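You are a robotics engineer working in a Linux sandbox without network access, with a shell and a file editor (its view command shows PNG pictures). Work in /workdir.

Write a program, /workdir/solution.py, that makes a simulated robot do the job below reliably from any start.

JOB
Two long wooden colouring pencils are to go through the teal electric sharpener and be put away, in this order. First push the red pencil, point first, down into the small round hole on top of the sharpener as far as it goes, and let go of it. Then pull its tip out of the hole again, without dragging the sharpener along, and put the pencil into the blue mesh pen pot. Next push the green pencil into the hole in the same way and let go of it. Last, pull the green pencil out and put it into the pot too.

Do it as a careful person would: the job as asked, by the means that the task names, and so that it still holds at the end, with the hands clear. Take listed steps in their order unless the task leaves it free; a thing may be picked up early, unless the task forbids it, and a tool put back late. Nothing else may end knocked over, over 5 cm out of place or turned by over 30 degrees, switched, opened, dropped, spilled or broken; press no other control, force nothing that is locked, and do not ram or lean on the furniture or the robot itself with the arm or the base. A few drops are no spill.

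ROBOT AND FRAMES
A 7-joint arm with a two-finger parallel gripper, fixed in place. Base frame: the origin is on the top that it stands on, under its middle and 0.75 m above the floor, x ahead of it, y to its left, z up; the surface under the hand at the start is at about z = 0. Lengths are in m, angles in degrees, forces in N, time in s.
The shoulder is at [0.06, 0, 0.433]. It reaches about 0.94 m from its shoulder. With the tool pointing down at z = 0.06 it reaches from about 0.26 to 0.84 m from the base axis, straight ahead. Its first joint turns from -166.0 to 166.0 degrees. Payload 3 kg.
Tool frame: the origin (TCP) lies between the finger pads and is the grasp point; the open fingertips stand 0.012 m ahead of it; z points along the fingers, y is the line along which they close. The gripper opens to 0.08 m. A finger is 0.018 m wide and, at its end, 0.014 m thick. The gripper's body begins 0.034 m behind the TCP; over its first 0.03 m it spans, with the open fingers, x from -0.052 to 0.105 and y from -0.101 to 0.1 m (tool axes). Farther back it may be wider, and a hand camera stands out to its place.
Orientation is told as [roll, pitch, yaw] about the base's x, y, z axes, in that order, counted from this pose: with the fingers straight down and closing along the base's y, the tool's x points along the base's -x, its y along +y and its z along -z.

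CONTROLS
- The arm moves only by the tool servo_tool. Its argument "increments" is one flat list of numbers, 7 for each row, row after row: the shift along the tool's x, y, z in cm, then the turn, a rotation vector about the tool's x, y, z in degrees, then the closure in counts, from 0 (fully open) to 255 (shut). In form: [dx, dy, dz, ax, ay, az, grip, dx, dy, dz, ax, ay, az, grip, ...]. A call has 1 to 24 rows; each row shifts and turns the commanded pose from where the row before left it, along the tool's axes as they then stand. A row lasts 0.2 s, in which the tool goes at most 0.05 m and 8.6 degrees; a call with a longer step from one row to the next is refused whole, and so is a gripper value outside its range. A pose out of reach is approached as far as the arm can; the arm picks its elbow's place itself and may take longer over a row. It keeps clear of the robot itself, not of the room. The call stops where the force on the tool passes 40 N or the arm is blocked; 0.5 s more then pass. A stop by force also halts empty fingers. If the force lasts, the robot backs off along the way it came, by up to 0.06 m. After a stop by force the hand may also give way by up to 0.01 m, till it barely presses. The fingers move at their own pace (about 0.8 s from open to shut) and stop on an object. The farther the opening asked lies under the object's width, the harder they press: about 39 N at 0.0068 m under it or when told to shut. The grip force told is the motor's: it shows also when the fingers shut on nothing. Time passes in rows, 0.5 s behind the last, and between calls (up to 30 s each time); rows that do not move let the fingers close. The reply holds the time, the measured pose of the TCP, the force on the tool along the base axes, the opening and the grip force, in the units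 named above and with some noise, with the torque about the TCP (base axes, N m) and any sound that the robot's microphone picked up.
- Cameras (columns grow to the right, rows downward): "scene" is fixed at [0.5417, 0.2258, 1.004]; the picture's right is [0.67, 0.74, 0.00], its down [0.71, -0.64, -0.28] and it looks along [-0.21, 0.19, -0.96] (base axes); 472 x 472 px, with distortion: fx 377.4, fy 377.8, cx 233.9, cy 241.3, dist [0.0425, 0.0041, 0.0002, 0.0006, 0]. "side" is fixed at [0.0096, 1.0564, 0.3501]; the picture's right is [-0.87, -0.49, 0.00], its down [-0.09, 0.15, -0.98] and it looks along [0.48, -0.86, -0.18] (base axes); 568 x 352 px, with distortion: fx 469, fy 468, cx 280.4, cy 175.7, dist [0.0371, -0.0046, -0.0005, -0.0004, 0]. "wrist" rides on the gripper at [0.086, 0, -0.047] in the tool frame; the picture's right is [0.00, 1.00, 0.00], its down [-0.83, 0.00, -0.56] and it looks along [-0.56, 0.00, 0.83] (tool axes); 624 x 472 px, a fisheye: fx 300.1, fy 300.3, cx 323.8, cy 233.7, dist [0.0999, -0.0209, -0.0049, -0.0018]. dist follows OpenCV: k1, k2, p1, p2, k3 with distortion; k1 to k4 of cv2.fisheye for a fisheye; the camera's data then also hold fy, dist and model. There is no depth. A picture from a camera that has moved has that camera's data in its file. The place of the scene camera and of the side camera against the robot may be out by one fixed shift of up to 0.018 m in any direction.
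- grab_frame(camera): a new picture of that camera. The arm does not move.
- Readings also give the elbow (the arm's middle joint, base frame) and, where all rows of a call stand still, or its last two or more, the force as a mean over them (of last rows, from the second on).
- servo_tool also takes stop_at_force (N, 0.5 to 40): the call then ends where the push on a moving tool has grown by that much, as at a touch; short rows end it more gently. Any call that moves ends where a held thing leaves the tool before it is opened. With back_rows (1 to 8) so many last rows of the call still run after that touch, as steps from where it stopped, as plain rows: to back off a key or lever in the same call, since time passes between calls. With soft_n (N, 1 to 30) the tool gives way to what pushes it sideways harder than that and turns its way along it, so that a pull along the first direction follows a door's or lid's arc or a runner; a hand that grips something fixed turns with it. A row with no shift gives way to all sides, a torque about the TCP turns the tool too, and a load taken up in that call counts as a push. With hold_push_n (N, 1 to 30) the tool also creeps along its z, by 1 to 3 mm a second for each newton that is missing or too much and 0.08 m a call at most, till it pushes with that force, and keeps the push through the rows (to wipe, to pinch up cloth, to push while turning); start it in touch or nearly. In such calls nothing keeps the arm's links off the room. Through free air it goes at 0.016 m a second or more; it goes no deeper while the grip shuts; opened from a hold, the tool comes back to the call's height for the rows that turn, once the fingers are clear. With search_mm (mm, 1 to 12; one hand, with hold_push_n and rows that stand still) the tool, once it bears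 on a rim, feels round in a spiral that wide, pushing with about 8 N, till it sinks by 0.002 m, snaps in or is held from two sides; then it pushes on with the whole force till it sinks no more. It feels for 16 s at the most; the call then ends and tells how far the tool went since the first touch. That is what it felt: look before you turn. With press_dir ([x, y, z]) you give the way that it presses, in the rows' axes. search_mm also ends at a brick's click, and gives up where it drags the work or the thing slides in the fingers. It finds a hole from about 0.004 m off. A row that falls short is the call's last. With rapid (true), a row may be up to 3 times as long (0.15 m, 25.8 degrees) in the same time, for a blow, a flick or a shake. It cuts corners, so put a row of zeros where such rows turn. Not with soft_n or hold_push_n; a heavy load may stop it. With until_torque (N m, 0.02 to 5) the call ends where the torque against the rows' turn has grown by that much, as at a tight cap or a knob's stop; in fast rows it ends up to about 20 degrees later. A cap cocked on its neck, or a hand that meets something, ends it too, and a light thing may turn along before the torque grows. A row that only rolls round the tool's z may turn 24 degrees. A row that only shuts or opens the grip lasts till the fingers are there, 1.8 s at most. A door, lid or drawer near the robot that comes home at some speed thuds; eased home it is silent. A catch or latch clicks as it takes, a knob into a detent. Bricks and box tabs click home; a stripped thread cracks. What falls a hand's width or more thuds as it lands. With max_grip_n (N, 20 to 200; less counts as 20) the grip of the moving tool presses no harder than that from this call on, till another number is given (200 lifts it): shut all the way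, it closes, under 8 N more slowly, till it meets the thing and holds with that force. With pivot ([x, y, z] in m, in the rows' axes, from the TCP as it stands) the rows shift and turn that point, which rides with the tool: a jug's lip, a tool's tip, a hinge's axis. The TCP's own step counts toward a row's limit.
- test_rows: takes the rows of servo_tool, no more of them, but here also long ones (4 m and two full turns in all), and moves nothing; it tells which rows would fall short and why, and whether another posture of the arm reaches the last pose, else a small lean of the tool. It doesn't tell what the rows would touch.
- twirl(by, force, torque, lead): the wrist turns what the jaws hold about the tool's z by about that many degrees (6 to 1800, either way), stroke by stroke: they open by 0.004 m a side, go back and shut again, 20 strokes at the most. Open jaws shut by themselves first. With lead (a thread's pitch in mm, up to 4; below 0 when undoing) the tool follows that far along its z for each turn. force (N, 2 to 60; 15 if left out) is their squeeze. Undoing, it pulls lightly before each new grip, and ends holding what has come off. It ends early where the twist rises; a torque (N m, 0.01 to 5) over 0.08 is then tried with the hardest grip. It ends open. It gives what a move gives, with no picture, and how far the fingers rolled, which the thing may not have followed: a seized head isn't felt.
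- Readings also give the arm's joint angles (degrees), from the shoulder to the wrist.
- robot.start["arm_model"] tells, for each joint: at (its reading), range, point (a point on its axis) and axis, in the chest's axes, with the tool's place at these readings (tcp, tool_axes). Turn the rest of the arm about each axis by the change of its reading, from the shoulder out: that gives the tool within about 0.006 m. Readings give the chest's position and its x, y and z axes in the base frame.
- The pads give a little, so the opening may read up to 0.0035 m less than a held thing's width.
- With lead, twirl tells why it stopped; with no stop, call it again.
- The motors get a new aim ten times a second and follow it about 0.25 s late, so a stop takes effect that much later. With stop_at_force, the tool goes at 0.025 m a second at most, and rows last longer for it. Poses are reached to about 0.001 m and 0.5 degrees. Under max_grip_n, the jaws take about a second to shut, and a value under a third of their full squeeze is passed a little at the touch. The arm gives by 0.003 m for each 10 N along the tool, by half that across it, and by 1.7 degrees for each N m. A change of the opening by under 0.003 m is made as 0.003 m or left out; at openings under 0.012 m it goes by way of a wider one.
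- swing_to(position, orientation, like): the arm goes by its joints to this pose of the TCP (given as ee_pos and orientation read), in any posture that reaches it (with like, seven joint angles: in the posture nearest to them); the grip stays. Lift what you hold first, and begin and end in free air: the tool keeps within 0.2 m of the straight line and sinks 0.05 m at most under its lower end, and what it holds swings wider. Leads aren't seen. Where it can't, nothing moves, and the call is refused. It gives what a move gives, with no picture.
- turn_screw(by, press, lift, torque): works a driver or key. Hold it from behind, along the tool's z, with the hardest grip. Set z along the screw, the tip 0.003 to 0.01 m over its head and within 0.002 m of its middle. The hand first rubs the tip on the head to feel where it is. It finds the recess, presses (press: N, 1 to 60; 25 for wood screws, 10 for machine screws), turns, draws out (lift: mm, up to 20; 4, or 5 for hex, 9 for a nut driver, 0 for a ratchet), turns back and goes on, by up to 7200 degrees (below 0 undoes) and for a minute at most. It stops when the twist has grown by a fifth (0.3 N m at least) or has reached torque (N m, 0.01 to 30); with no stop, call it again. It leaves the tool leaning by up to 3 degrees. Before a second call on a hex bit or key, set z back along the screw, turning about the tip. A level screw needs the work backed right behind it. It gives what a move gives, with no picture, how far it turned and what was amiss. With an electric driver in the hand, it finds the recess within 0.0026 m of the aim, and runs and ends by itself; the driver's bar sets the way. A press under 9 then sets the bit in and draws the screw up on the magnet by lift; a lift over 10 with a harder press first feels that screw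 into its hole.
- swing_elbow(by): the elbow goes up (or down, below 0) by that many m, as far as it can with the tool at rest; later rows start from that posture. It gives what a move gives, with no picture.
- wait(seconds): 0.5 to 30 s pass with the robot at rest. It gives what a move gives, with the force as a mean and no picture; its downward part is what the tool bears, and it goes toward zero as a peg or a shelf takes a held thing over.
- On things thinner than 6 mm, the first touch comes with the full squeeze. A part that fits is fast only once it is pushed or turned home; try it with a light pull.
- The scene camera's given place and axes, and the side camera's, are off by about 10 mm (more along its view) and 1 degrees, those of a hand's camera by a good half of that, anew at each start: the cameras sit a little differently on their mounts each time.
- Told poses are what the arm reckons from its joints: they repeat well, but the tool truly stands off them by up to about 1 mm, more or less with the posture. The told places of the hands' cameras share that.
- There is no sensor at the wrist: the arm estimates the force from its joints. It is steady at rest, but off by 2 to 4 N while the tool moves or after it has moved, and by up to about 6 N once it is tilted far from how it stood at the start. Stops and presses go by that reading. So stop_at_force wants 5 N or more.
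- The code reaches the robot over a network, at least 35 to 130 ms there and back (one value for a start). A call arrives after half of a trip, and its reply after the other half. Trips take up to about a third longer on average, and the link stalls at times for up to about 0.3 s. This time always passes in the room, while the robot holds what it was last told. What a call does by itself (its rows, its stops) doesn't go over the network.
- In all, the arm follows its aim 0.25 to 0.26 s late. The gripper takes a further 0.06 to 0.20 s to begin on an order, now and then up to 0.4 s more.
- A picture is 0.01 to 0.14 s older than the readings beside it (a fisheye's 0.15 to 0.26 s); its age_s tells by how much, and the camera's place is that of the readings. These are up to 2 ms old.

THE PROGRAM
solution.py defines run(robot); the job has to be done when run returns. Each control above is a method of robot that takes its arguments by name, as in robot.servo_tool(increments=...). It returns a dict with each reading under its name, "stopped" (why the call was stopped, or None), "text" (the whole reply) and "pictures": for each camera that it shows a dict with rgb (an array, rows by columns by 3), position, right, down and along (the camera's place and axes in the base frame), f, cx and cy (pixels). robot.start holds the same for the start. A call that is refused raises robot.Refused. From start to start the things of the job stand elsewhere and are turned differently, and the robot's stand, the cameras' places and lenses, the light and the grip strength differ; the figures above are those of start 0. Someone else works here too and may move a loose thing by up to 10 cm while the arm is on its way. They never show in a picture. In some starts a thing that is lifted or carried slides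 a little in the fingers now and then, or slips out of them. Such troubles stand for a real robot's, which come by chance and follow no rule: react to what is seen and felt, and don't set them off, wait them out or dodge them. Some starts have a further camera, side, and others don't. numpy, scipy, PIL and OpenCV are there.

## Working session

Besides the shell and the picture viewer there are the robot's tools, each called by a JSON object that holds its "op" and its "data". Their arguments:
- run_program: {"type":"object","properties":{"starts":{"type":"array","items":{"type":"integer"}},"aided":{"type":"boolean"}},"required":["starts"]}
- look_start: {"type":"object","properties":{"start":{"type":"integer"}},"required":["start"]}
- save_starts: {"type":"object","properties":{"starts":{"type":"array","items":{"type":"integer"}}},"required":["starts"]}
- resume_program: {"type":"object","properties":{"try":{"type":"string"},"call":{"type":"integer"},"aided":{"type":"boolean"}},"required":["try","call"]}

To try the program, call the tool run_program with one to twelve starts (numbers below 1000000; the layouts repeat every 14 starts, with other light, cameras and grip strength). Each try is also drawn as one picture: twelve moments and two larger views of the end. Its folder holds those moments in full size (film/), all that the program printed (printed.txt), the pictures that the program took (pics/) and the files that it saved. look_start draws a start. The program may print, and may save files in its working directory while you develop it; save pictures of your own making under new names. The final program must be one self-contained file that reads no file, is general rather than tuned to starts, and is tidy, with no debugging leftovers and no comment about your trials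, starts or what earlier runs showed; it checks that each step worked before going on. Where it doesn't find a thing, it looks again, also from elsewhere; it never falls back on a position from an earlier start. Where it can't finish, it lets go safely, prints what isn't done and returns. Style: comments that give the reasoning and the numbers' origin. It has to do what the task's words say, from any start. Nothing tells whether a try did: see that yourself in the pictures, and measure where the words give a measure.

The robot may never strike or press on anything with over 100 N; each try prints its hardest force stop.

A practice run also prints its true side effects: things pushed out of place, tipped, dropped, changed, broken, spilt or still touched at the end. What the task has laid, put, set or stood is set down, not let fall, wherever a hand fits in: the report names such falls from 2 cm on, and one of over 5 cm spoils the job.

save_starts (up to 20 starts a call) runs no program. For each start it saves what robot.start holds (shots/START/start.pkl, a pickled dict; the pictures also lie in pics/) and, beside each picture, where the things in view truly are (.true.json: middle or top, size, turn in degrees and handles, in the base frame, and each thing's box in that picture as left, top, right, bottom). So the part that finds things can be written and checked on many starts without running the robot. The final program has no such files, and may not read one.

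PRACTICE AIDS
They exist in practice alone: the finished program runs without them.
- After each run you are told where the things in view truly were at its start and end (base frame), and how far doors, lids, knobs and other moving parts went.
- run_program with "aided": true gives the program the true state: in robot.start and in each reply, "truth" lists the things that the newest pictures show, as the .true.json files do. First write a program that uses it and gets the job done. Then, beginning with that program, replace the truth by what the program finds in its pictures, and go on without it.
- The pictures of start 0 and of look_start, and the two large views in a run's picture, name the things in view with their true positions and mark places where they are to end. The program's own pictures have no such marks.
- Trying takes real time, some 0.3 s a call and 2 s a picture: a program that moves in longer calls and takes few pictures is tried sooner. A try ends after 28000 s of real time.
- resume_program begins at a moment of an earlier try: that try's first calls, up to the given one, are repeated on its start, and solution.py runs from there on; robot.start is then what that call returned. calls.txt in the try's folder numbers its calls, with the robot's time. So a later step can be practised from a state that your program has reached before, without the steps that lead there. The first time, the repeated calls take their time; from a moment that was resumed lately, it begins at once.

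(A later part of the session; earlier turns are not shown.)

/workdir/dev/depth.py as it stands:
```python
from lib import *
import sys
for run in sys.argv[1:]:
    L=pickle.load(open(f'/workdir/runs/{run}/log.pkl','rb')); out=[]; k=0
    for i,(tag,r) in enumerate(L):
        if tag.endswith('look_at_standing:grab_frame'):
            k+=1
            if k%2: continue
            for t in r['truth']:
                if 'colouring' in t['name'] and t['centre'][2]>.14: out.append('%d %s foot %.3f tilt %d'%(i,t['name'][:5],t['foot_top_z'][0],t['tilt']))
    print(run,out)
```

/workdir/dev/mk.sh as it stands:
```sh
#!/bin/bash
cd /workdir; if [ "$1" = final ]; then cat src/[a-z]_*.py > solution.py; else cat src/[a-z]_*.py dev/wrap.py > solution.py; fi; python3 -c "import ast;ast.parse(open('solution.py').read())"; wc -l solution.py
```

{"op": "run_program", "data": {"starts": [300006,311207,322408,333609,344810,356011,367212,378413,389614,400815,412016,423217]}}

```text
start 300006: the program ran to its end; ended at 260 s after 172 calls; force stops 0; side effects: none; picture: runs/031_start300006/film.png
truly, at the start (base frame, m): blunt colouring pencil middle [0.569, 0.365, 0.004], turned -135.0 degrees; sharpener's mouth top [0.472, 0.18, 0.08], turned -135.0 degrees; pen pot middle [0.612, 0.579, 0.049], turned -166.0 degrees; colouring pencil middle [0.256, 0.309, 0.004], turned -135.0 degrees; left lamp head middle [0.658, -0.081, 0.332], turned to 0.0 degrees (shut 0.0, open -35.0); felt pen middle [0.462, -0.033, 0.006], turned -51.0 degrees; felt pen middle [0.453, -0.022, 0.006], turned -50.0 degrees; electric pencil sharpener middle [0.485, 0.167, 0.059], turned -135.0 degrees; felt pen middle [0.442, -0.014, 0.006], turned -50.0 degrees; rust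 felt pen cap middle [0.468, 0.025, 0.006], turned -50.0 degrees; salmon felt pen middle [0.423, 0.005, 0.006], turned -50.0 degrees; rust felt pen middle [0.424, -0.012, 0.006], turned -50.0 degrees; magenta felt pen cap middle [0.452, 0.047, 0.006], turned -50.0 degrees; felt pen cap middle [0.417, -0.069, 0.006], turned -51.0 degrees; felt pen cap middle [0.409, -0.059, 0.006], turned -50.0 degrees; left lamp switch middle [0.686, -0.085, 0.032], turned to 12.0 degrees (shut -12.0, open 12.0)
truly, at the end (base frame, m): blunt colouring pencil middle [0.611, 0.593, 0.074], turned 64.0 degrees; sharpener's mouth top [0.472, 0.18, 0.08], turned -135.0 degrees; pen pot middle [0.612, 0.579, 0.049], turned -166.0 degrees; colouring pencil middle [0.602, 0.593, 0.076], turned 16.0 degrees; left lamp head middle [0.658, -0.081, 0.332], turned to 0.0 degrees (shut 0.0, open -35.0); electric pencil sharpener middle [0.485, 0.167, 0.059], turned -135.0 degrees; shavings tray middle [0.463, 0.189, 0.027], turned -135.0 degrees
truly, parts that move: left lamp head turns from 0 (shut) to -35 (open) degrees: 0 at the start, 0 to 0 on the way, 0 at the end; left lamp switch turns from -12 (shut) to 12 (open) degrees: 12 at the start, 12 to 12 on the way, 12 at the end
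Both pencils have been through the sharpener and stand in the pot.

start 311207: the program ran to its end; ended at 244 s after 169 calls; force stops 0; side effects: none; picture: runs/031_start311207/film.png
truly, at the start (base frame, m): blunt colouring pencil middle [0.604, 0.329, 0.004], turned -135.0 degrees; sharpener's mouth top [0.495, 0.14, 0.08], turned -87.0 degrees; pen pot middle [0.518, 0.547, 0.049], turned 9.0 degrees; colouring pencil middle [0.292, 0.274, 0.004], turned -135.0 degrees; electric pencil sharpener middle [0.513, 0.141, 0.059], turned -87.0 degrees
truly, at the end (base frame, m): blunt colouring pencil middle [0.514, 0.56, 0.074], turned 64.0 degrees; sharpener's mouth top [0.495, 0.14, 0.08], turned -87.0 degrees; pen pot middle [0.518, 0.547, 0.049], turned 9.0 degrees; colouring pencil middle [0.522, 0.564, 0.076], turned -41.0 degrees; electric pencil sharpener middle [0.513, 0.141, 0.059], turned -87.0 degrees; left lamp head middle [0.694, -0.116, 0.332], turned to 0.0 degrees (shut 0.0, open -35.0); shavings tray middle [0.482, 0.139, 0.027], turned -87.0 degrees
truly, parts that move: left lamp head turns from 0 (shut) to -35 (open) degrees: 0 at the start, 0 to 0 on the way, 0 at the end; left table drawer slides from 0 (shut) to 320 (open) mm: 0 at the start, 0 to 0 on the way, 0 at the end
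Both pencils have been through the sharpener and stand in the pot.

start 322408: the program ran to its end; ended at 250 s after 169 calls; force stops 0; side effects: none; picture: runs/031_start322408/film.png
truly, at the start (base frame, m): blunt colouring pencil middle [0.604, 0.4, 0.004], turned -135.0 degrees; sharpener's mouth top [0.539, 0.198, 0.08], turned 58.0 degrees; pen pot middle [0.638, 0.607, 0.049], turned -89.0 degrees; colouring pencil middle [0.292, 0.345, 0.004], turned -135.0 degrees; left lamp head middle [0.694, -0.045, 0.332], turned to 0.0 degrees (shut 0.0, open -35.0); electric pencil sharpener middle [0.524, 0.207, 0.059], turned 58.0 degrees; felt pen cap middle [0.427, 0.142, 0.006], turned -49.0 degrees; shavings tray middle [0.55, 0.191, 0.027], turned 58.0 degrees; forest felt pen middle [0.4, 0.1, 0.006], turned -49.0 degrees; lime felt pen middle [0.381, 0.12, 0.006], turned -49.0 degrees; sky felt pen middle [0.411, 0.092, 0.006], turned -49.0 degrees; felt pen middle [0.372, 0.13, 0.006], turned -48.0 degrees; navy felt pen middle [0.42, 0.082, 0.006], turned 41.0 degrees; felt pen middle [0.362, 0.142, 0.006], turned -48.0 degrees; felt pen middle [0.432, 0.071, 0.006], turned -49.0 degrees; felt pen middle [0.352, 0.151, 0.006], turned -48.0 degrees
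truly, at the end (base frame, m): blunt colouring pencil middle [0.641, 0.621, 0.074], turned 132.0 degrees; sharpener's mouth top [0.539, 0.198, 0.08], turned 58.0 degrees; pen pot middle [0.638, 0.607, 0.049], turned -89.0 degrees; colouring pencil middle [0.632, 0.622, 0.076], turned 71.0 degrees; left lamp head middle [0.694, -0.045, 0.332], turned to 0.0 degrees (shut 0.0, open -35.0); electric pencil sharpener middle [0.524, 0.207, 0.059], turned 58.0 degrees; shavings tray middle [0.55, 0.191, 0.027], turned 58.0 degrees
truly, parts that move: left lamp head turns from 0 (shut) to -35 (open) degrees: 0 at the start, 0 to 0 on the way, 0 at the end; left table drawer slides from 0 (shut) to 320 (open) mm: 0 at the start, 0 to 0 on the way, 0 at the end
Both pencils have been through the sharpener and stand in the pot.

start 333609: the program ran to its end; ended at 339 s after 217 calls; force stops 0; side effects: none; picture: runs/031_start333609/film.png
truly, at the start (base frame, m): blunt colouring pencil middle [0.604, 0.4, 0.004], turned -135.0 degrees; sharpener's mouth top [0.549, 0.251, 0.08], turned 126.0 degrees; pen pot middle [0.641, 0.609, 0.049], turned -174.0 degrees; colouring pencil middle [0.292, 0.345, 0.004], turned -135.0 degrees; electric pencil sharpener middle [0.535, 0.24, 0.059], turned 126.0 degrees; lime felt pen middle [0.381, 0.12, 0.006], turned -49.0 degrees; felt pen middle [0.372, 0.13, 0.006], turned -48.0 degrees; felt pen middle [0.362, 0.142, 0.006], turned -48.0 degrees; felt pen cap middle [0.427, 0.142, 0.006], turned -49.0 degrees; forest felt pen middle [0.4, 0.1, 0.006], turned -49.0 degrees; felt pen middle [0.352, 0.151, 0.006], turned -48.0 degrees; sky felt pen middle [0.411, 0.092, 0.006], turned -49.0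 degrees; felt pen middle [0.384, 0.104, 0.006], turned -49.0 degrees; wine felt pen middle [0.341, 0.16, 0.006], turned 42.0 degrees; navy felt pen middle [0.42, 0.082, 0.006], turned 41.0 degrees; felt pen middle [0.333, 0.171, 0.006], turned -48.0 degrees
truly, at the end (base frame, m): blunt colouring pencil middle [0.641, 0.623, 0.073], turned -6.0 degrees; sharpener's mouth top [0.549, 0.251, 0.08], turned 126.0 degrees; pen pot middle [0.641, 0.609, 0.049], turned -174.0 degrees; colouring pencil middle [0.633, 0.623, 0.076], turned 124.0 degrees; left lamp head middle [0.694, -0.045, 0.332], turned to 0.0 degrees (shut 0.0, open -35.0); electric pencil sharpener middle [0.535, 0.24, 0.059], turned 126.0 degrees; shavings tray middle [0.56, 0.259, 0.027], turned 126.0 degrees
truly, parts that move: left lamp head turns from 0 (shut) to -35 (open) degrees: 0 at the start, 0 to 0 on the way, 0 at the end; left table drawer slides from 0 (shut) to 320 (open) mm: 0 at the start, 0 to 0 on the way, 0 at the end
Both pencils have been through the sharpener and stand in the pot.

start 344810: the program ran to its end; ended at 271 s after 179 calls; force stops 0; side effects: none; picture: runs/031_start344810/film.png
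truly, at the start (base frame, m): blunt colouring pencil middle [0.604, 0.4, 0.004], turned -135.0 degrees; sharpener's mouth top [0.516, 0.229, 0.08], turned -87.0 degrees; pen pot middle [0.491, 0.395, 0.049], turned 76.0 degrees; colouring pencil middle [0.292, 0.345, 0.004], turned -135.0 degrees
truly, at the end (base frame, m): blunt colouring pencil middle [0.485, 0.408, 0.074], turned 48.0 degrees; sharpener's mouth top [0.516, 0.229, 0.08], turned -87.0 degrees; pen pot middle [0.491, 0.395, 0.049], turned 76.0 degrees; colouring pencil middle [0.494, 0.411, 0.076], turned -120.0 degrees; left lamp head middle [0.694, -0.045, 0.332], turned to 0.0 degrees (shut 0.0, open -35.0); electric pencil sharpener middle [0.534, 0.23, 0.059], turned -87.0 degrees; shavings tray middle [0.503, 0.228, 0.027], turned -87.0 degrees
truly, parts that move: left lamp head turns from 0 (shut) to -35 (open) degrees: 0 at the start, 0 to 0 on the way, 0 at the end; left table drawer slides from 0 (shut) to 320 (open) mm: 0 at the start, 0 to 0 on the way, 0 at the end
Both pencils have been through the sharpener and stand in the pot.

start 356011: the program ran to its end; ended at 313 s after 212 calls; force stops 0; side effects: none; picture: runs/031_start356011/film.png
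truly, at the start (base frame, m): blunt colouring pencil middle [0.604, 0.329, 0.004], turned -135.0 degrees; sharpener's mouth top [0.575, 0.174, 0.08], turned -9.0 degrees; pen pot middle [0.486, 0.533, 0.049], turned 61.0 degrees; colouring pencil middle [0.292, 0.274, 0.004], turned -135.0 degrees; electric pencil sharpener middle [0.577, 0.192, 0.059], turned -9.0 degrees; shavings tray middle [0.573, 0.161, 0.027], turned -9.0 degrees; felt pen middle [0.333, 0.101, 0.006], turned -48.0 degrees; wine felt pen middle [0.341, 0.09, 0.006], turned 42.0 degrees; felt pen middle [0.352, 0.081, 0.006], turned -48.0 degrees; felt pen middle [0.362, 0.071, 0.006], turned -48.0 degrees; felt pen cap middle [0.428, 0.071, 0.006], turned -49.0 degrees; felt pen middle [0.372, 0.059, 0.006], turned -48.0 degrees
truly, at the end (base frame, m): blunt colouring pencil middle [0.48, 0.546, 0.074], turned 43.0 degrees; sharpener's mouth top [0.575, 0.174, 0.08], turned -9.0 degrees; pen pot middle [0.486, 0.533, 0.049], turned 61.0 degrees; colouring pencil middle [0.488, 0.549, 0.076], turned 131.0 degrees; electric pencil sharpener middle [0.577, 0.192, 0.059], turned -9.0 degrees; left lamp head middle [0.694, -0.116, 0.332], turned to 0.0 degrees (shut 0.0, open -35.0); shavings tray middle [0.573, 0.161, 0.027], turned -9.0 degrees
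truly, parts that move: left lamp head turns from 0 (shut) to -35 (open) degrees: 0 at the start, 0 to 0 on the way, 0 at the end; left table drawer slides from 0 (shut) to 320 (open) mm: 0 at the start, 0 to 0 on the way, 0 at the end
Both pencils have been through the sharpener and stand in the pot.

start 367212: the program ran to its end; ended at 316 s after 206 calls; force stops 0; side effects: none; picture: runs/031_start367212/film.png
truly, at the start (base frame, m): blunt colouring pencil middle [0.604, 0.329, 0.004], turned -135.0 degrees; sharpener's mouth top [0.596, 0.172, 0.08], turned 134.0 degrees; pen pot middle [0.601, 0.57, 0.049], turned 6.0 degrees; colouring pencil middle [0.292, 0.274, 0.004], turned -135.0 degrees; left lamp head middle [0.694, -0.116, 0.332], turned to 0.0 degrees (shut 0.0, open -35.0); salmon felt pen cap middle [0.414, -0.068, 0.006], turned -50.0 degrees; magenta felt pen middle [0.443, -0.026, 0.006], turned -50.0 degrees; raspberry felt pen cap middle [0.398, -0.046, 0.006], turned -50.0 degrees; rust felt pen middle [0.459, -0.047, 0.006], turned -50.0 degrees; felt pen cap middle [0.388, -0.038, 0.006], turned -49.0 degrees; felt pen cap middle [0.433, -0.086, 0.006], turned -50.0 degrees; felt pen cap middle [0.444, -0.094, 0.006], turned -50.0 degrees; navy felt pen cap middle [0.377, -0.027, 0.006], turned 41.0 degrees; salmon felt pen middle [0.458, -0.03, 0.006], turned -50.0 degrees; raspberry felt pen middle [0.442, -0.009, 0.006], turned -50.0 degrees; felt pen middle [0.432, 0.0, 0.006], turned -49.0 degrees
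truly, at the end (base frame, m): blunt colouring pencil middle [0.606, 0.584, 0.074], turned 116.0 degrees; sharpener's mouth top [0.596, 0.172, 0.08], turned 134.0 degrees; pen pot middle [0.601, 0.57, 0.049], turned 6.0 degrees; colouring pencil middle [0.596, 0.586, 0.076], turned 77.0 degrees; left lamp head middle [0.694, -0.116, 0.332], turned to 0.0 degrees (shut 0.0, open -35.0); electric pencil sharpener middle [0.583, 0.16, 0.059], turned 134.0 degrees; shavings tray middle [0.605, 0.182, 0.027], turned 134.0 degrees
truly, parts that move: left lamp head turns from 0 (shut) to -35 (open) degrees: 0 at the start, 0 to 0 on the way, 0 at the end
Both pencils have been through the sharpener and stand in the pot.

start 378413: the program ran to its end; ended at 315 s after 206 calls; force stops 0; side effects: none; picture: runs/031_start378413/film.png
truly, at the start (base frame, m): blunt colouring pencil middle [0.604, 0.4, 0.004], turned -135.0 degrees; sharpener's mouth top [0.581, 0.293, 0.08], turned 168.0 degrees; pen pot middle [0.571, 0.595, 0.049], turned -45.0 degrees; colouring pencil middle [0.292, 0.345, 0.004], turned -135.0 degrees; left lamp head middle [0.694, -0.045, 0.332], turned to 0.0 degrees (shut 0.0, open -35.0); felt pen middle [0.497, 0.003, 0.006], turned -51.0 degrees; rust felt pen middle [0.459, 0.024, 0.006], turned -50.0 degrees; felt pen middle [0.489, 0.013, 0.006], turned -50.0 degrees; felt pen cap middle [0.452, -0.034, 0.006], turned -51.0 degrees; felt pen cap middle [0.444, -0.023, 0.006], turned -50.0 degrees; felt pen middle [0.478, 0.022, 0.006], turned -50.0 degrees; felt pen cap middle [0.433, -0.015, 0.006], turned -50.0 degrees; salmon felt pen middle [0.458, 0.04, 0.006], turned -50.0 degrees; magenta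 felt pen middle [0.443, 0.045, 0.006], turned -50.0 degrees; salmon felt pen cap middle [0.414, 0.003, 0.006], turned -50.0 degrees; rust felt pen cap middle [0.504, 0.061, 0.006], turned -50.0 degrees
truly, at the end (base frame, m): blunt colouring pencil middle [0.569, 0.609, 0.074], turned 30.0 degrees; sharpener's mouth top [0.581, 0.293, 0.08], turned 168.0 degrees; pen pot middle [0.571, 0.595, 0.049], turned -45.0 degrees; colouring pencil middle [0.558, 0.608, 0.077], turned -28.0 degrees; left lamp head middle [0.694, -0.045, 0.332], turned to 0.0 degrees (shut 0.0, open -35.0); electric pencil sharpener middle [0.577, 0.276, 0.059], turned 168.0 degrees; shavings tray middle [0.583, 0.306, 0.027], turned 168.0 degrees
truly, parts that move: left lamp head turns from 0 (shut) to -35 (open) degrees: 0 at the start, 0 to 0 on the way, 0 at the end
Both pencils have been through the sharpener and stand in the pot.

start 389614: the program ran to its end; ended at 248 s after 169 calls; force stops 0; side effects: none; picture: runs/031_start389614/film.png
truly, at the start (base frame, m): blunt colouring pencil middle [0.604, 0.4, 0.004], turned -135.0 degrees; sharpener's mouth top [0.77, 0.094, 0.08], turned -67.0 degrees; pen pot middle [0.495, 0.562, 0.049], turned -140.0 degrees; colouring pencil middle [0.292, 0.345, 0.004], turned -135.0 degrees; felt pen middle [0.333, 0.171, 0.006], turned -48.0 degrees; wine felt pen middle [0.341, 0.16, 0.006], turned 42.0 degrees; felt pen middle [0.352, 0.151, 0.006], turned -48.0 degrees; felt pen middle [0.362, 0.142, 0.006], turned -48.0 degrees; felt pen middle [0.372, 0.13, 0.006], turned -48.0 degrees; lime felt pen middle [0.381, 0.12, 0.006], turned -49.0 degrees; felt pen cap middle [0.427, 0.142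, 0.006], turned -49.0 degrees; felt pen cap middle [0.29, 0.133, 0.006], turned -48.0 degrees; wine felt pen cap middle [0.299, 0.122, 0.006], turned 42.0 degrees; felt pen cap middle [0.309, 0.113, 0.006], turned -48.0 degrees; forest felt pen middle [0.4, 0.1, 0.006], turned -49.0 degrees; felt pen cap middle [0.319, 0.104, 0.006], turned -48.0 degrees
truly, at the end (base frame, m): blunt colouring pencil middle [0.489, 0.574, 0.074], turned -33.0 degrees; sharpener's mouth top [0.77, 0.094, 0.08], turned -67.0 degrees; pen pot middle [0.495, 0.562, 0.049], turned -140.0 degrees; colouring pencil middle [0.499, 0.579, 0.076], turned -45.0 degrees; left lamp head middle [0.694, -0.045, 0.332], turned to 0.0 degrees (shut 0.0, open -35.0)
truly, parts that move: left lamp head turns from 0 (shut) to -35 (open) degrees: 0 at the start, 0 to 0 on the way, 0 at the end; left table drawer slides from 0 (shut) to 320 (open) mm: 0 at the start, 0 to 0 on the way, 0 at the end; left lamp switch turns from -12 (shut) to 12 (open) degrees: 12 at the start, 12 to 12 on the way, 12 at the end
Both pencils have been through the sharpener and stand in the pot.

start 400815: the program ran to its end; ended at 330 s after 213 calls; force stops 1, the hardest at 40 N; side effects: none; picture: runs/031_start400815/film.png
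truly, at the start (base frame, m): blunt colouring pencil middle [0.569, 0.365, 0.004], turned -135.0 degrees; sharpener's mouth top [0.522, 0.214, 0.08], turned -128.0 degrees; pen pot middle [0.707, 0.373, 0.049], turned 44.0 degrees; colouring pencil middle [0.256, 0.309, 0.004], turned -135.0 degrees; felt pen middle [0.297, 0.136, 0.006], turned -48.0 degrees; wine felt pen middle [0.306, 0.125, 0.006], turned 42.0 degrees; felt pen middle [0.317, 0.116, 0.006], turned -48.0 degrees; felt pen cap middle [0.254, 0.097, 0.006], turned -48.0 degrees
truly, at the end (base frame, m): blunt colouring pencil middle [0.721, 0.369, 0.074], turned -109.0 degrees; sharpener's mouth top [0.522, 0.214, 0.08], turned -128.0 degrees; pen pot middle [0.707, 0.373, 0.049], turned 44.0 degrees; colouring pencil middle [0.72, 0.36, 0.077], turned -129.0 degrees; left lamp head middle [0.658, -0.081, 0.332], turned to 0.0 degrees (shut 0.0, open -35.0); electric pencil sharpener middle [0.537, 0.203, 0.059], turned -128.0 degrees; shavings tray middle [0.512, 0.222, 0.027], turned -127.0 degrees
truly, parts that move: left lamp head turns from 0 (shut) to -35 (open) degrees: 0 at the start, 0 to 0 on the way, 0 at the end; left table drawer slides from 0 (shut) to 320 (open) mm: 0 at the start, 0 to 0 on the way, 0 at the end
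Both pencils have been through the sharpener and stand in the pot.

start 412016: the program ran to its end; ended at 335 s after 214 calls; force stops 0; side effects: none; picture: runs/031_start412016/film.png
truly, at the start (base frame, m): blunt colouring pencil middle [0.604, 0.4, 0.004], turned -135.0 degrees; sharpener's mouth top [0.597, 0.278, 0.08], turned 40.0 degrees; pen pot middle [0.795, 0.339, 0.049], turned -139.0 degrees; colouring pencil middle [0.292, 0.345, 0.004], turned -135.0 degrees
truly, at the end (base frame, m): blunt colouring pencil middle [0.81, 0.337, 0.074], turned -33.0 degrees; sharpener's mouth top [0.597, 0.278, 0.08], turned 40.0 degrees; pen pot middle [0.795, 0.339, 0.049], turned -139.0 degrees; colouring pencil middle [0.806, 0.33, 0.075], turned -126.0 degrees; left lamp head middle [0.694, -0.045, 0.332], turned to 0.0 degrees (shut 0.0, open -35.0); electric pencil sharpener middle [0.586, 0.292, 0.059], turned 40.0 degrees; shavings tray middle [0.606, 0.268, 0.027], turned 40.0 degrees; eraser middle [0.594, 0.106, 0.006], turned -110.0 degrees
truly, parts that move: left lamp head turns from 0 (shut) to -35 (open) degrees: 0 at the start, 0 to 0 on the way, 0 at the end; left table drawer slides from 0 (shut) to 320 (open) mm: 0 at the start, 0 to 0 on the way, 0 at the end; left lamp switch turns from -12 (shut) to 12 (open) degrees: 12 at the start, 12 to 12 on the way, 12 at the end
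Both pencils have been through the sharpener and stand in the pot.

start 423217: the program ran to its end; ended at 348 s after 211 calls; force stops 0; side effects: none; picture: runs/031_start423217/film.png
truly, at the start (base frame, m): blunt colouring pencil middle [0.569, 0.365, 0.004], turned -135.0 degrees; sharpener's mouth top [0.553, 0.265, 0.08], turned -177.0 degrees; pen pot middle [0.558, 0.547, 0.049], turned 138.0 degrees; colouring pencil middle [0.256, 0.309, 0.004], turned -135.0 degrees; left lamp head middle [0.658, -0.081, 0.332], turned to 0.0 degrees (shut 0.0, open -35.0); felt pen cap middle [0.409, -0.059, 0.006], turned -50.0 degrees; felt pen cap middle [0.417, -0.069, 0.006], turned -51.0 degrees; felt pen cap middle [0.398, -0.051, 0.006], turned -50.0 degrees; rust felt pen middle [0.424, -0.012, 0.006], turned -50.0 degrees; salmon felt pen cap middle [0.379, -0.032, 0.006], turned -50.0 degrees; felt pen middle [0.442, -0.014, 0.006], turned -50.0 degrees; felt pen middle [0.453, -0.022, 0.006], turned -50.0 degrees; magenta felt pen middle [0.408, 0.01, 0.006], turned -50.0 degrees; felt pen middle [0.462, -0.033, 0.006], turned -51.0 degrees; raspberry felt pen cap middle [0.363, -0.011, 0.006], turned -50.0 degrees; salmon felt pen middle [0.423, 0.005, 0.006], turned -50.0 degrees
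truly, at the end (base frame, m): blunt colouring pencil middle [0.555, 0.56, 0.073], turned 58.0 degrees; sharpener's mouth top [0.553, 0.265, 0.08], turned -177.0 degrees; pen pot middle [0.558, 0.547, 0.049], turned 138.0 degrees; colouring pencil middle [0.547, 0.559, 0.076], turned 38.0 degrees; electric pencil sharpener middle [0.554, 0.247, 0.059], turned -177.0 degrees; left lamp head middle [0.658, -0.081, 0.332], turned to 0.0 degrees (shut 0.0, open -35.0); shavings tray middle [0.552, 0.278, 0.027], turned -177.0 degrees
truly, parts that move: left lamp head turns from 0 (shut) to -35 (open) degrees: 0 at the start, 0 to 0 on the way, 0 at the end; left table drawer slides from 0 (shut) to 320 (open) mm: 0 at the start, 0 to 0 on the way, 0 at the end
Both pencils have been through the sharpener and stand in the pot.
```

```bash
cd /workdir; ls runs/031_start400815; ls runs/031_start400815/film; grep -n -i -E "force|stop" runs/031_start400815/calls.txt | cut -c1-200 | head -50; cat dev/un.py
```

```text
calls.txt
film
film.png
pics
printed.txt
solution.py
00_0s.png
01_19s.png
02_41s.png
03_69s.png
04_87s.png
05_110s.png
06_130s.png
07_157s.png
08_185s.png
09_239s.png
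10_284s.png
11_330s.png
from lib import *
import os
def pics(run):
    out=[]
    for f in sorted(glob.glob(f'/workdir/runs/{run}/pics/*_wrist.png')):
        p=json.load(open(f[:-3]+'json')); p['rgb']=cv2.imread(f)[...,::-1].copy(); out.append((os.path.basename(f)[:3],p))
    return out
```

View /workdir/runs/031_start400815/film.png

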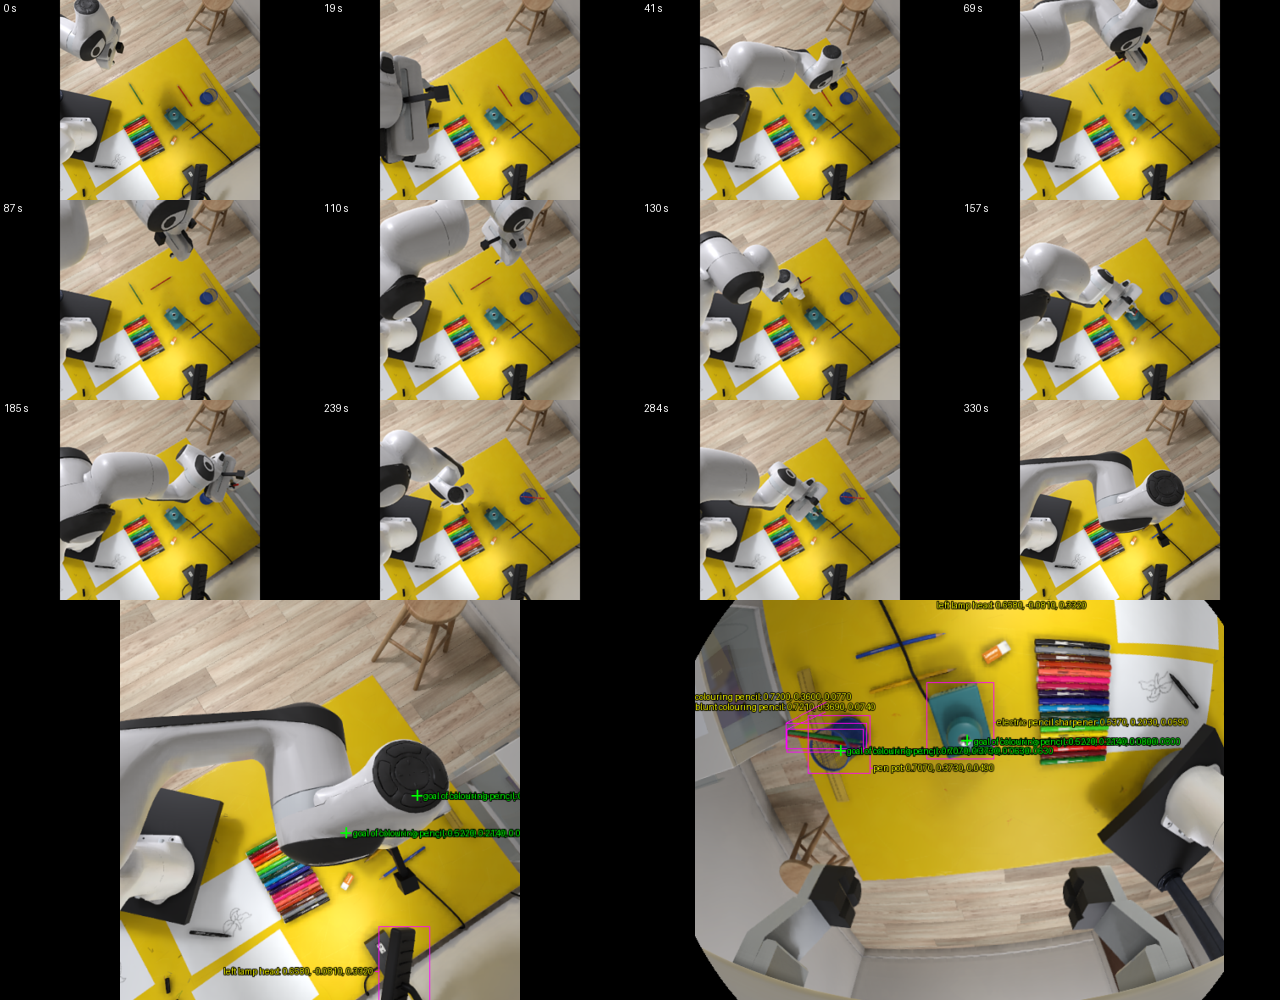

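```bash
cd /workdir; head -5 runs/031_start400815/calls.txt | cut -c1-250; sed -n 20,60p runs/031_start400815/calls.txt | cut -c1-200; ls runs/031_start400815/pics | head -20; ls runs/031_start400815/pics | wc -l
```

```text
1 1.8 s servo_tool
2 3.0 s servo_tool
3 4.3 s servo_tool
4 6.2 s swing_to
5 7.3 s wait
20 25.9 s wait
21 26.0 s grab_frame
22 27.6 s swing_to
23 35.8 s swing_to
24 37.4 s servo_tool
25 38.4 s wait
26 38.5 s grab_frame
27 41.0 s servo_tool
28 42.1 s wait
29 42.1 s grab_frame
30 43.7 s servo_tool
31 48.7 s servo_tool
32 49.8 s wait
33 49.8 s grab_frame
34 52.6 s servo_tool
35 55.8 s servo_tool
36 57.3 s servo_tool
37 58.7 s servo_tool
38 62.2 s servo_tool
39 69.2 s swing_to
40 70.8 s servo_tool
41 71.8 s wait
42 71.9 s grab_frame
43 73.5 s servo_tool
44 76.1 s servo_tool
45 78.7 s servo_tool
46 80.2 s servo_tool
47 81.4 s servo_tool
48 84.1 s servo_tool
49 85.7 s servo_tool
50 87.0 s servo_tool
51 94.1 s swing_to
52 95.2 s wait
53 95.2 s grab_frame
54 98.3 s swing_to
55 99.3 s wait
56 99.4 s grab_frame
57 102.4 s swing_to
58 103.5 s wait
59 103.5 s grab_frame
60 110.0 s swing_to
000_scene.json
000_scene.png
000_side.json
000_side.png
000_wrist.json
000_wrist.png
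007_wrist.json
007_wrist.png
011_wrist.json
011_wrist.png
014_wrist.json
014_wrist.png
018_wrist.json
018_wrist.png
021_wrist.json
021_wrist.png
025_wrist.json
025_wrist.png
031_wrist.json
031_wrist.png
104
```

```bash
cd /workdir; dev/mk.sh
```

```text
1305 solution.py
```

{"op": "run_program", "data": {"starts": [400815], "aided": true}}

```text
start 400815: the program ran to its end; ended at 323 s after 207 calls; force stops 0; side effects: none; picture: runs/032_start400815/film.png
truly, at the start (base frame, m): blunt colouring pencil middle [0.569, 0.365, 0.004], turned -135.0 degrees; sharpener's mouth top [0.522, 0.214, 0.08], turned -128.0 degrees; pen pot middle [0.707, 0.373, 0.049], turned 44.0 degrees; colouring pencil middle [0.256, 0.309, 0.004], turned -135.0 degrees; felt pen middle [0.297, 0.136, 0.006], turned -48.0 degrees; wine felt pen middle [0.306, 0.125, 0.006], turned 42.0 degrees; felt pen middle [0.317, 0.116, 0.006], turned -48.0 degrees; felt pen cap middle [0.254, 0.097, 0.006], turned -48.0 degrees
truly, at the end (base frame, m): blunt colouring pencil middle [0.721, 0.375, 0.074], turned -93.0 degrees; sharpener's mouth top [0.522, 0.214, 0.08], turned -128.0 degrees; pen pot middle [0.707, 0.374, 0.049], turned 44.0 degrees; colouring pencil middle [0.722, 0.367, 0.076], turned 164.0 degrees; left lamp head middle [0.658, -0.081, 0.332], turned to 0.0 degrees (shut 0.0, open -35.0); electric pencil sharpener middle [0.537, 0.203, 0.059], turned -128.0 degrees; shavings tray middle [0.512, 0.222, 0.027], turned -127.0 degrees
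truly, parts that move: left lamp head turns from 0 (shut) to -35 (open) degrees: 0 at the start, 0 to 0 on the way, 0 at the end; left table drawer slides from 0 (shut) to 320 (open) mm: 0 at the start, 0 to 0 on the way, 0 at the end
Both pencils have been through the sharpener and stand in the pot.
 calls 207
```

```bash
cd /workdir; cp dev/final_v31.py solution.py; md5sum solution.py; d=$(ls -d runs/*_start400815 | tail -1); echo $d; grep -i -E "force" $d/out.txt | cut -c1-230; cd dev; python3 depth.py $(basename $d)
```

```text
370714d70bb75035306629cc52541d38  solution.py
runs/032_start400815
  35 pick_up/touch_desk:servo_tool 54.3 [0.5584, 0.3763, 0.0136] [0.2, -11.7, -45.2] F [-0.7, 2.1, 2.4] w 0.0256 stopped in row 13: the force on the tool changed by as much as was asked; the commanded pose now lies on the r 
  45 lay_down/touch_desk:servo_tool 76.8 [0.4163, 0.4245, 0.0137] [-0.1, -11.9, -134.7] F [1.4, 1.7, 2.1] w 0.0069 stopped in row 10: the force on the tool changed by as much as was asked; the commanded pose now lies on the r 
  72 pick_up/touch_desk:servo_tool 127.1 [0.3719, 0.38, 0.0137] [0.1, -11.9, 45.8] F [1.4, 3.2, 1.5] w 0.0262 stopped in row 11: the force on the tool changed by as much as was asked; the commanded pose now lies on the r 
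  88 push_in:servo_tool 153.4 [0.5141, 0.2199, 0.2133] [0.4, 78.1, 150.3] F [-0.6, 2.7, 3.1] w 0.0061 stopped in row 15: the force on the tool changed by as much as was asked; the commanded pose now lies on the r 
  146 pick_up/touch_desk:servo_tool 238.3 [0.2908, 0.2727, 0.0141] [0.3, -12.1, 134.9] F [2.2, 2.5, -0.7] w 0.026 stopped in row 13: the force on the tool changed by as much as was asked; the commanded pose now lies on the r 
  162 push_in:servo_tool 263.4 [0.5123, 0.2186, 0.2177] [-0.3, 77.6, 149.9] F [0.5, 1.6, 4.5] w 0.0069 stopped in row 12: the force on the tool changed by as much as was asked; the commanded pose now lies on the r 
  191 put_away:servo_tool 300.1 [0.7265, 0.3548, 0.1404] [-0.2, 64.1, 169.9] F [2.6, 4.8, 3.5] w 0.0069 stopped in row 18: the force on the tool changed by as much as was asked; the commanded pose now lies on the r 
032_start400815 ['96 blunt foot 0.081 tilt 177', '170 colou foot 0.081 tilt 174']
```

```bash
cd /workdir; cat > solution.py <<'E'
def run(robot):
    print(robot.start.get('stopped'), robot.start.get('ee_pos'), robot.start.get('wrist_force'), robot.start.get('width'))
E
paste <(sed -n 66,95p runs/031_start400815/calls.txt) <(sed -n 143,172p runs/031_start400815/calls.txt) <(sed -n 184,213p runs/031_start400815/calls.txt)
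```

```text
66 116.3 s grab_frame	143 228.4 s grab_frame	184 289.3 s swing_to
67 118.1 s servo_tool	144 230.9 s servo_tool	185 290.3 s wait
68 123.0 s servo_tool	145 232.0 s wait	186 290.4 s grab_frame
69 124.1 s wait	146 232.0 s grab_frame	187 291.5 s wait
70 124.1 s grab_frame	147 233.7 s servo_tool	188 291.6 s grab_frame
71 126.9 s servo_tool	148 238.7 s servo_tool	189 293.6 s servo_tool
72 130.1 s servo_tool	149 239.7 s wait	190 294.7 s wait
73 131.6 s servo_tool	150 239.8 s grab_frame	191 294.7 s grab_frame
74 133.2 s servo_tool	151 242.6 s servo_tool	192 295.9 s servo_tool
75 136.0 s servo_tool	152 244.7 s servo_tool	193 297.0 s wait
76 139.0 s swing_to	153 246.3 s servo_tool	194 297.1 s grab_frame
77 140.1 s wait	154 247.8 s servo_tool	195 297.9 s servo_tool
78 140.1 s grab_frame	155 250.7 s servo_tool	196 302.4 s servo_tool
79 141.9 s servo_tool	156 253.2 s swing_to	197 306.4 s servo_tool
80 142.9 s wait	157 254.3 s wait	198 307.4 s wait
81 143.0 s grab_frame	158 254.3 s grab_frame	199 307.5 s grab_frame
82 144.4 s servo_tool	159 256.0 s servo_tool	200 309.3 s servo_tool
83 145.5 s wait	160 257.1 s wait	201 310.9 s servo_tool
84 145.5 s grab_frame	161 257.2 s grab_frame	202 312.6 s servo_tool
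85 146.3 s servo_tool	162 258.4 s servo_tool	203 314.4 s servo_tool
86 147.4 s wait	163 259.4 s wait	204 315.7 s servo_tool
87 147.4 s grab_frame	164 259.5 s grab_frame	205 320.3 s swing_to
88 148.2 s servo_tool	165 261.9 s servo_tool	206 321.3 s wait
89 149.3 s wait	166 262.8 s servo_tool	207 321.4 s grab_frame
90 149.4 s grab_frame	167 267.0 s servo_tool	208 324.4 s swing_to
91 151.8 s servo_tool	168 269.9 s servo_tool	209 325.5 s wait
92 152.5 s servo_tool	169 271.6 s servo_tool	210 325.6 s grab_frame
93 156.7 s servo_tool	170 272.6 s servo_tool	211 328.6 s swing_to
94 160.1 s servo_tool	171 273.7 s servo_tool	212 329.6 s wait
95 161.9 s servo_tool	172 274.7 s wait	213 329.7 s grab_frame
```

{"op": "resume_program", "data": {"try": "031_start400815", "call": 35, "aided": true}}

```text
start 400815: the program ran to its end; ended at 56 s after 0 calls; force stops 0; side effects: none; picture: runs/033_start400815/film.png
truly, at the start (base frame, m): blunt colouring pencil middle [0.569, 0.365, 0.004], turned -135.0 degrees; sharpener's mouth top [0.522, 0.214, 0.08], turned -128.0 degrees; pen pot middle [0.707, 0.373, 0.049], turned 44.0 degrees; colouring pencil middle [0.256, 0.309, 0.004], turned -135.0 degrees; felt pen middle [0.297, 0.136, 0.006], turned -48.0 degrees; wine felt pen middle [0.306, 0.125, 0.006], turned 42.0 degrees; felt pen middle [0.317, 0.116, 0.006], turned -48.0 degrees; felt pen cap middle [0.254, 0.097, 0.006], turned -48.0 degrees
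truly, at the end (base frame, m): blunt colouring pencil middle [0.569, 0.365, 0.004], turned -135.0 degrees; sharpener's mouth top [0.522, 0.214, 0.08], turned -128.0 degrees; pen pot middle [0.707, 0.373, 0.049], turned 44.0 degrees; colouring pencil middle [0.256, 0.309, 0.004], turned -135.0 degrees; shavings tray middle [0.512, 0.222, 0.027], turned -127.0 degrees; electric pencil sharpener middle [0.537, 0.203, 0.059], turned -128.0 degrees; pencil middle [0.655, 0.204, 0.004], turned -41.0 degrees; ruler middle [0.76, 0.421, 0.002], turned -47.0 degrees; left table drawer middle [0.345, 0.292, -0.095], slid to 0.0 (shut 0.0, open 0.32); colouring pencil middle [0.712, 0.162, 0.004], turned -43.0 degrees; eraser middle [0.559, 0.071, 0.006], turned -110.0 degrees; felt pen cap middle [0.392, 0.107, 0.006], turned -49.0 degrees; magenta felt pen cap middle [0.452, 0.047, 0.006], turned -50.0 degrees; felt pen middle [0.297, 0.136, 0.006], turned -48.0 degrees; felt pen middle [0.317, 0.116, 0.006], turned -48.0 degrees; felt pen middle [0.327, 0.107, 0.006], turned -48.0 degrees
truly, parts that move: left lamp head turns from 0 (shut) to -35 (open) degrees: 0 at the start, 0 to 0 on the way, 0 at the end; left table drawer slides from 0 (shut) to 320 (open) mm: 0 at the start, 0 to 0 on the way, 0 at the end
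stopped in row 13: the force on the tool changed by as much as was asked; the commanded pose now lies on the row's line, as far along as the tool got [0.5572, 0.3766, 0.0136] [0.1, 1.3, 1.6] 0.0256
```

{"op": "resume_program", "data": {"try": "031_start400815", "call": 152, "aided": true}}

```text
start 400815: the program ran to its end; ended at 245 s after 0 calls; force stops 1, the hardest at 40 N; side effects: none; picture: runs/034_start400815/film.png
truly, at the start (base frame, m): blunt colouring pencil middle [0.569, 0.365, 0.004], turned -135.0 degrees; sharpener's mouth top [0.522, 0.214, 0.08], turned -128.0 degrees; pen pot middle [0.707, 0.373, 0.049], turned 44.0 degrees; colouring pencil middle [0.256, 0.309, 0.004], turned -135.0 degrees; felt pen middle [0.297, 0.136, 0.006], turned -48.0 degrees; wine felt pen middle [0.306, 0.125, 0.006], turned 42.0 degrees; felt pen middle [0.317, 0.116, 0.006], turned -48.0 degrees; felt pen cap middle [0.254, 0.097, 0.006], turned -48.0 degrees
truly, at the end (base frame, m): blunt colouring pencil middle [0.721, 0.368, 0.074], turned -109.0 degrees; sharpener's mouth top [0.522, 0.214, 0.08], turned -128.0 degrees; pen pot middle [0.707, 0.373, 0.049], turned 44.0 degrees; colouring pencil middle [0.256, 0.309, 0.004], turned -135.0 degrees; left table drawer middle [0.345, 0.292, -0.095], slid to 0.0 (shut 0.0, open 0.32); felt pen middle [0.297, 0.136, 0.006], turned -48.0 degrees; wine felt pen middle [0.306, 0.125, 0.006], turned 42.0 degrees; felt pen middle [0.317, 0.116, 0.006], turned -48.0 degrees; felt pen middle [0.327, 0.107, 0.006], turned -48.0 degrees; felt pen middle [0.337, 0.095, 0.006], turned -48.0 degrees; felt pen cap middle [0.254, 0.097, 0.006], turned -48.0 degrees; wine felt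 pen cap middle [0.263, 0.086, 0.006], turned 42.0 degrees; lime felt pen middle [0.346, 0.084, 0.006], turned -49.0 degrees; felt pen cap middle [0.392, 0.107, 0.006], turned -49.0 degrees; felt pen cap middle [0.274, 0.078, 0.006], turned -48.0 degrees; felt pen cap middle [0.284, 0.068, 0.006], turned -48.0 degrees
truly, parts that move: left table drawer slides from 0 (shut) to 320 (open) mm: 0 at the start, 0 to 0 on the way, 0 at the end; left lamp head turns from 0 (shut) to -35 (open) degrees: 0 at the start, 0 to 0 on the way, 0 at the end
stopped in row 9: the force on the tool passed its limit at 40 N (the readings are from after the stop); the commanded pose is now the measured one [0.29, 0.2729, 0.0139] [0.2, 2.0, 0.5] 0.026
```

```bash
cd /workdir; cp dev/final_v31.py solution.py; md5sum solution.py; grep -h -o -E "^ +[0-9]+ [a-z_/]+:[a-z_]+ .*passed its limit at [0-9]+ N" runs/*/out.txt | sed -E 's/^ +[0-9]+ ([a-z_\/]+):.*limit at ([0-9]+) N/\1 \2/' | sort | uniq -c; grep -h -B1 -E "passed its limit" runs/0{18,19,26,27,28,29,30}*/out.txt | cut -c1-210; ls runs/*/out.txt | wc -l
```

```text
370714d70bb75035306629cc52541d38  solution.py
      1 lay_down/touch_desk 40
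      5 pick_up/touch_desk 40
      1 put_away/look_ahead 40
      4 survey 40
      1 survey 41
      2 survey 42
      1 survey 49
      1 survey 59
      1 survey 60
  113 pick_up/touch_desk:servo_tool 166.0 [0.3261, 0.3087, 0.0172] [0.1, -11.9, 134.8] F [1.1, -0.2, 0.3] w 0.0258  
  114 pick_up/touch_desk:servo_tool 168.6 [0.3262, 0.3086, 0.0137] [0.0, -11.9, 134.8] F [0.0, -0.1, -0.4] w 0.0258 stopped in row 10: the force on the tool passed its limit at 40 N (the readings are from after
--
  147 pick_up/touch_desk:servo_tool 248.3 [0.2917, 0.2744, 0.0167] [0.1, -12.0, 134.7] F [0.7, 0.0, 1.8] w 0.0261  
  148 pick_up/touch_desk:servo_tool 250.4 [0.292, 0.2741, 0.0141] [0.1, -12.0, 134.7] F [0.3, -0.2, 1.0] w 0.0261 stopped in row 8: the force on the tool passed its limit at 40 N (the readings are from after th
117
```

```bash
cd /workdir; grep -E "passed its limit" runs/*/out.txt | grep -v touch_desk | cut -c1-150
```

```text
runs/005_start4/out.txt:move t 24.2 p [0.3124 0.3259 0.014 ] err [0.9546 0.3454 9.    ] [-0.07  0.07 -0.18] q [ 27.4  45.2  16.4 142.4  -4.2  -5.1 -91
runs/012_start8/out.txt:  148 put_away/look_ahead:swing_to 235.8 [0.7788, 0.0965, 0.3431] [-7.5, 72.7, 138.3] F [0.7, -0.3, 0.6] w 0.0063 the force on
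runs/012_start8/out.txt:green pencil: the arm was stopped: the force on the tool passed its limit at 40 N (the readings are from after the stop); the 
runs/012_start8/out.txt:  149 survey:servo_tool 236.9 [0.7792, 0.0987, 0.3502] [-20.6, 72.0, 126.1] F [-0.1, -0.2, -1.6] w 0.0063 stopped in row 3: th
runs/012_start8/out.txt:green pencil: the arm was stopped: stopped in row 3: the force on the tool passed its limit at 40 N (the readings are from aft
runs/012_start8/out.txt:  150 survey:servo_tool 238.0 [0.7778, 0.102, 0.3582] [-33.9, 70.6, 114.5] F [1.7, 0.6, -1.1] w 0.0063 stopped in row 3: the f
runs/012_start8/out.txt:green pencil: the arm was stopped: stopped in row 3: the force on the tool passed its limit at 59 N (the readings are from aft
runs/012_start8/out.txt:  151 survey:servo_tool 239.1 [0.7772, 0.1039, 0.3665] [-45.4, 68.3, 104.3] F [-0.3, 0.7, -1.1] w 0.0063 stopped in row 3: the
runs/012_start8/out.txt:green pencil: the arm was stopped: stopped in row 3: the force on the tool passed its limit at 49 N (the readings are from aft
runs/012_start8/out.txt:  152 survey:servo_tool 240.2 [0.7767, 0.1056, 0.3744] [-55.3, 65.7, 95.8] F [1.7, 1.7, -1.5] w 0.0063 stopped in row 3: the f
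runs/012_start8/out.txt:green pencil: the arm was stopped: stopped in row 3: the force on the tool passed its limit at 60 N (the readings are from aft
runs/012_start8/out.txt:  153 survey:servo_tool 241.3 [0.7765, 0.1066, 0.3806] [-61.7, 62.9, 90.4] F [2.0, 0.5, -1.8] w 0.0063 stopped in row 3: the f
runs/012_start8/out.txt:green pencil: the arm was stopped: stopped in row 3: the force on the tool passed its limit at 42 N (the readings are from aft
runs/012_start8/out.txt:  154 survey:servo_tool 242.4 [0.7757, 0.1089, 0.3888] [-69.2, 59.7, 84.3] F [0.7, -1.5, -2.7] w 0.0063 stopped in row 3: the 
runs/012_start8/out.txt:green pencil: the arm was stopped: stopped in row 3: the force on the tool passed its limit at 42 N (the readings are from aft
runs/012_start8/out.txt:  155 survey:servo_tool 243.5 [0.7754, 0.1118, 0.3965] [-73.6, 56.9, 80.9] F [3.1, 1.4, -2.1] w 0.0063 stopped in row 3: the f
runs/012_start8/out.txt:green pencil: the arm was stopped: stopped in row 3: the force on the tool passed its limit at 40 N (the readings are from aft
runs/012_start8/out.txt:  156 survey:servo_tool 244.6 [0.7753, 0.1129, 0.4016] [-75.8, 54.7, 79.1] F [1.4, 1.8, -0.7] w 0.0063 stopped in row 2: the f
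runs/012_start8/out.txt:green pencil: the arm was stopped: stopped in row 2: the force on the tool passed its limit at 40 N (the readings are from aft
runs/012_start8/out.txt:  157 survey:servo_tool 245.7 [0.7743, 0.1153, 0.4121] [-79.2, 50.6, 76.4] F [-0.9, 0.5, -1.4] w 0.0063 stopped in row 2: the 
runs/012_start8/out.txt:green pencil: the arm was stopped: stopped in row 2: the force on the tool passed its limit at 40 N (the readings are from aft
runs/012_start8/out.txt:  158 survey:servo_tool 246.8 [0.7734, 0.1195, 0.4275] [-79.1, 49.7, 76.1] F [2.3, 7.8, 10.5] w 0.0063 stopped in row 2: the f
runs/012_start8/out.txt:green pencil: the arm was stopped: stopped in row 2: the force on the tool passed its limit at 41 N (the readings are from aft
```

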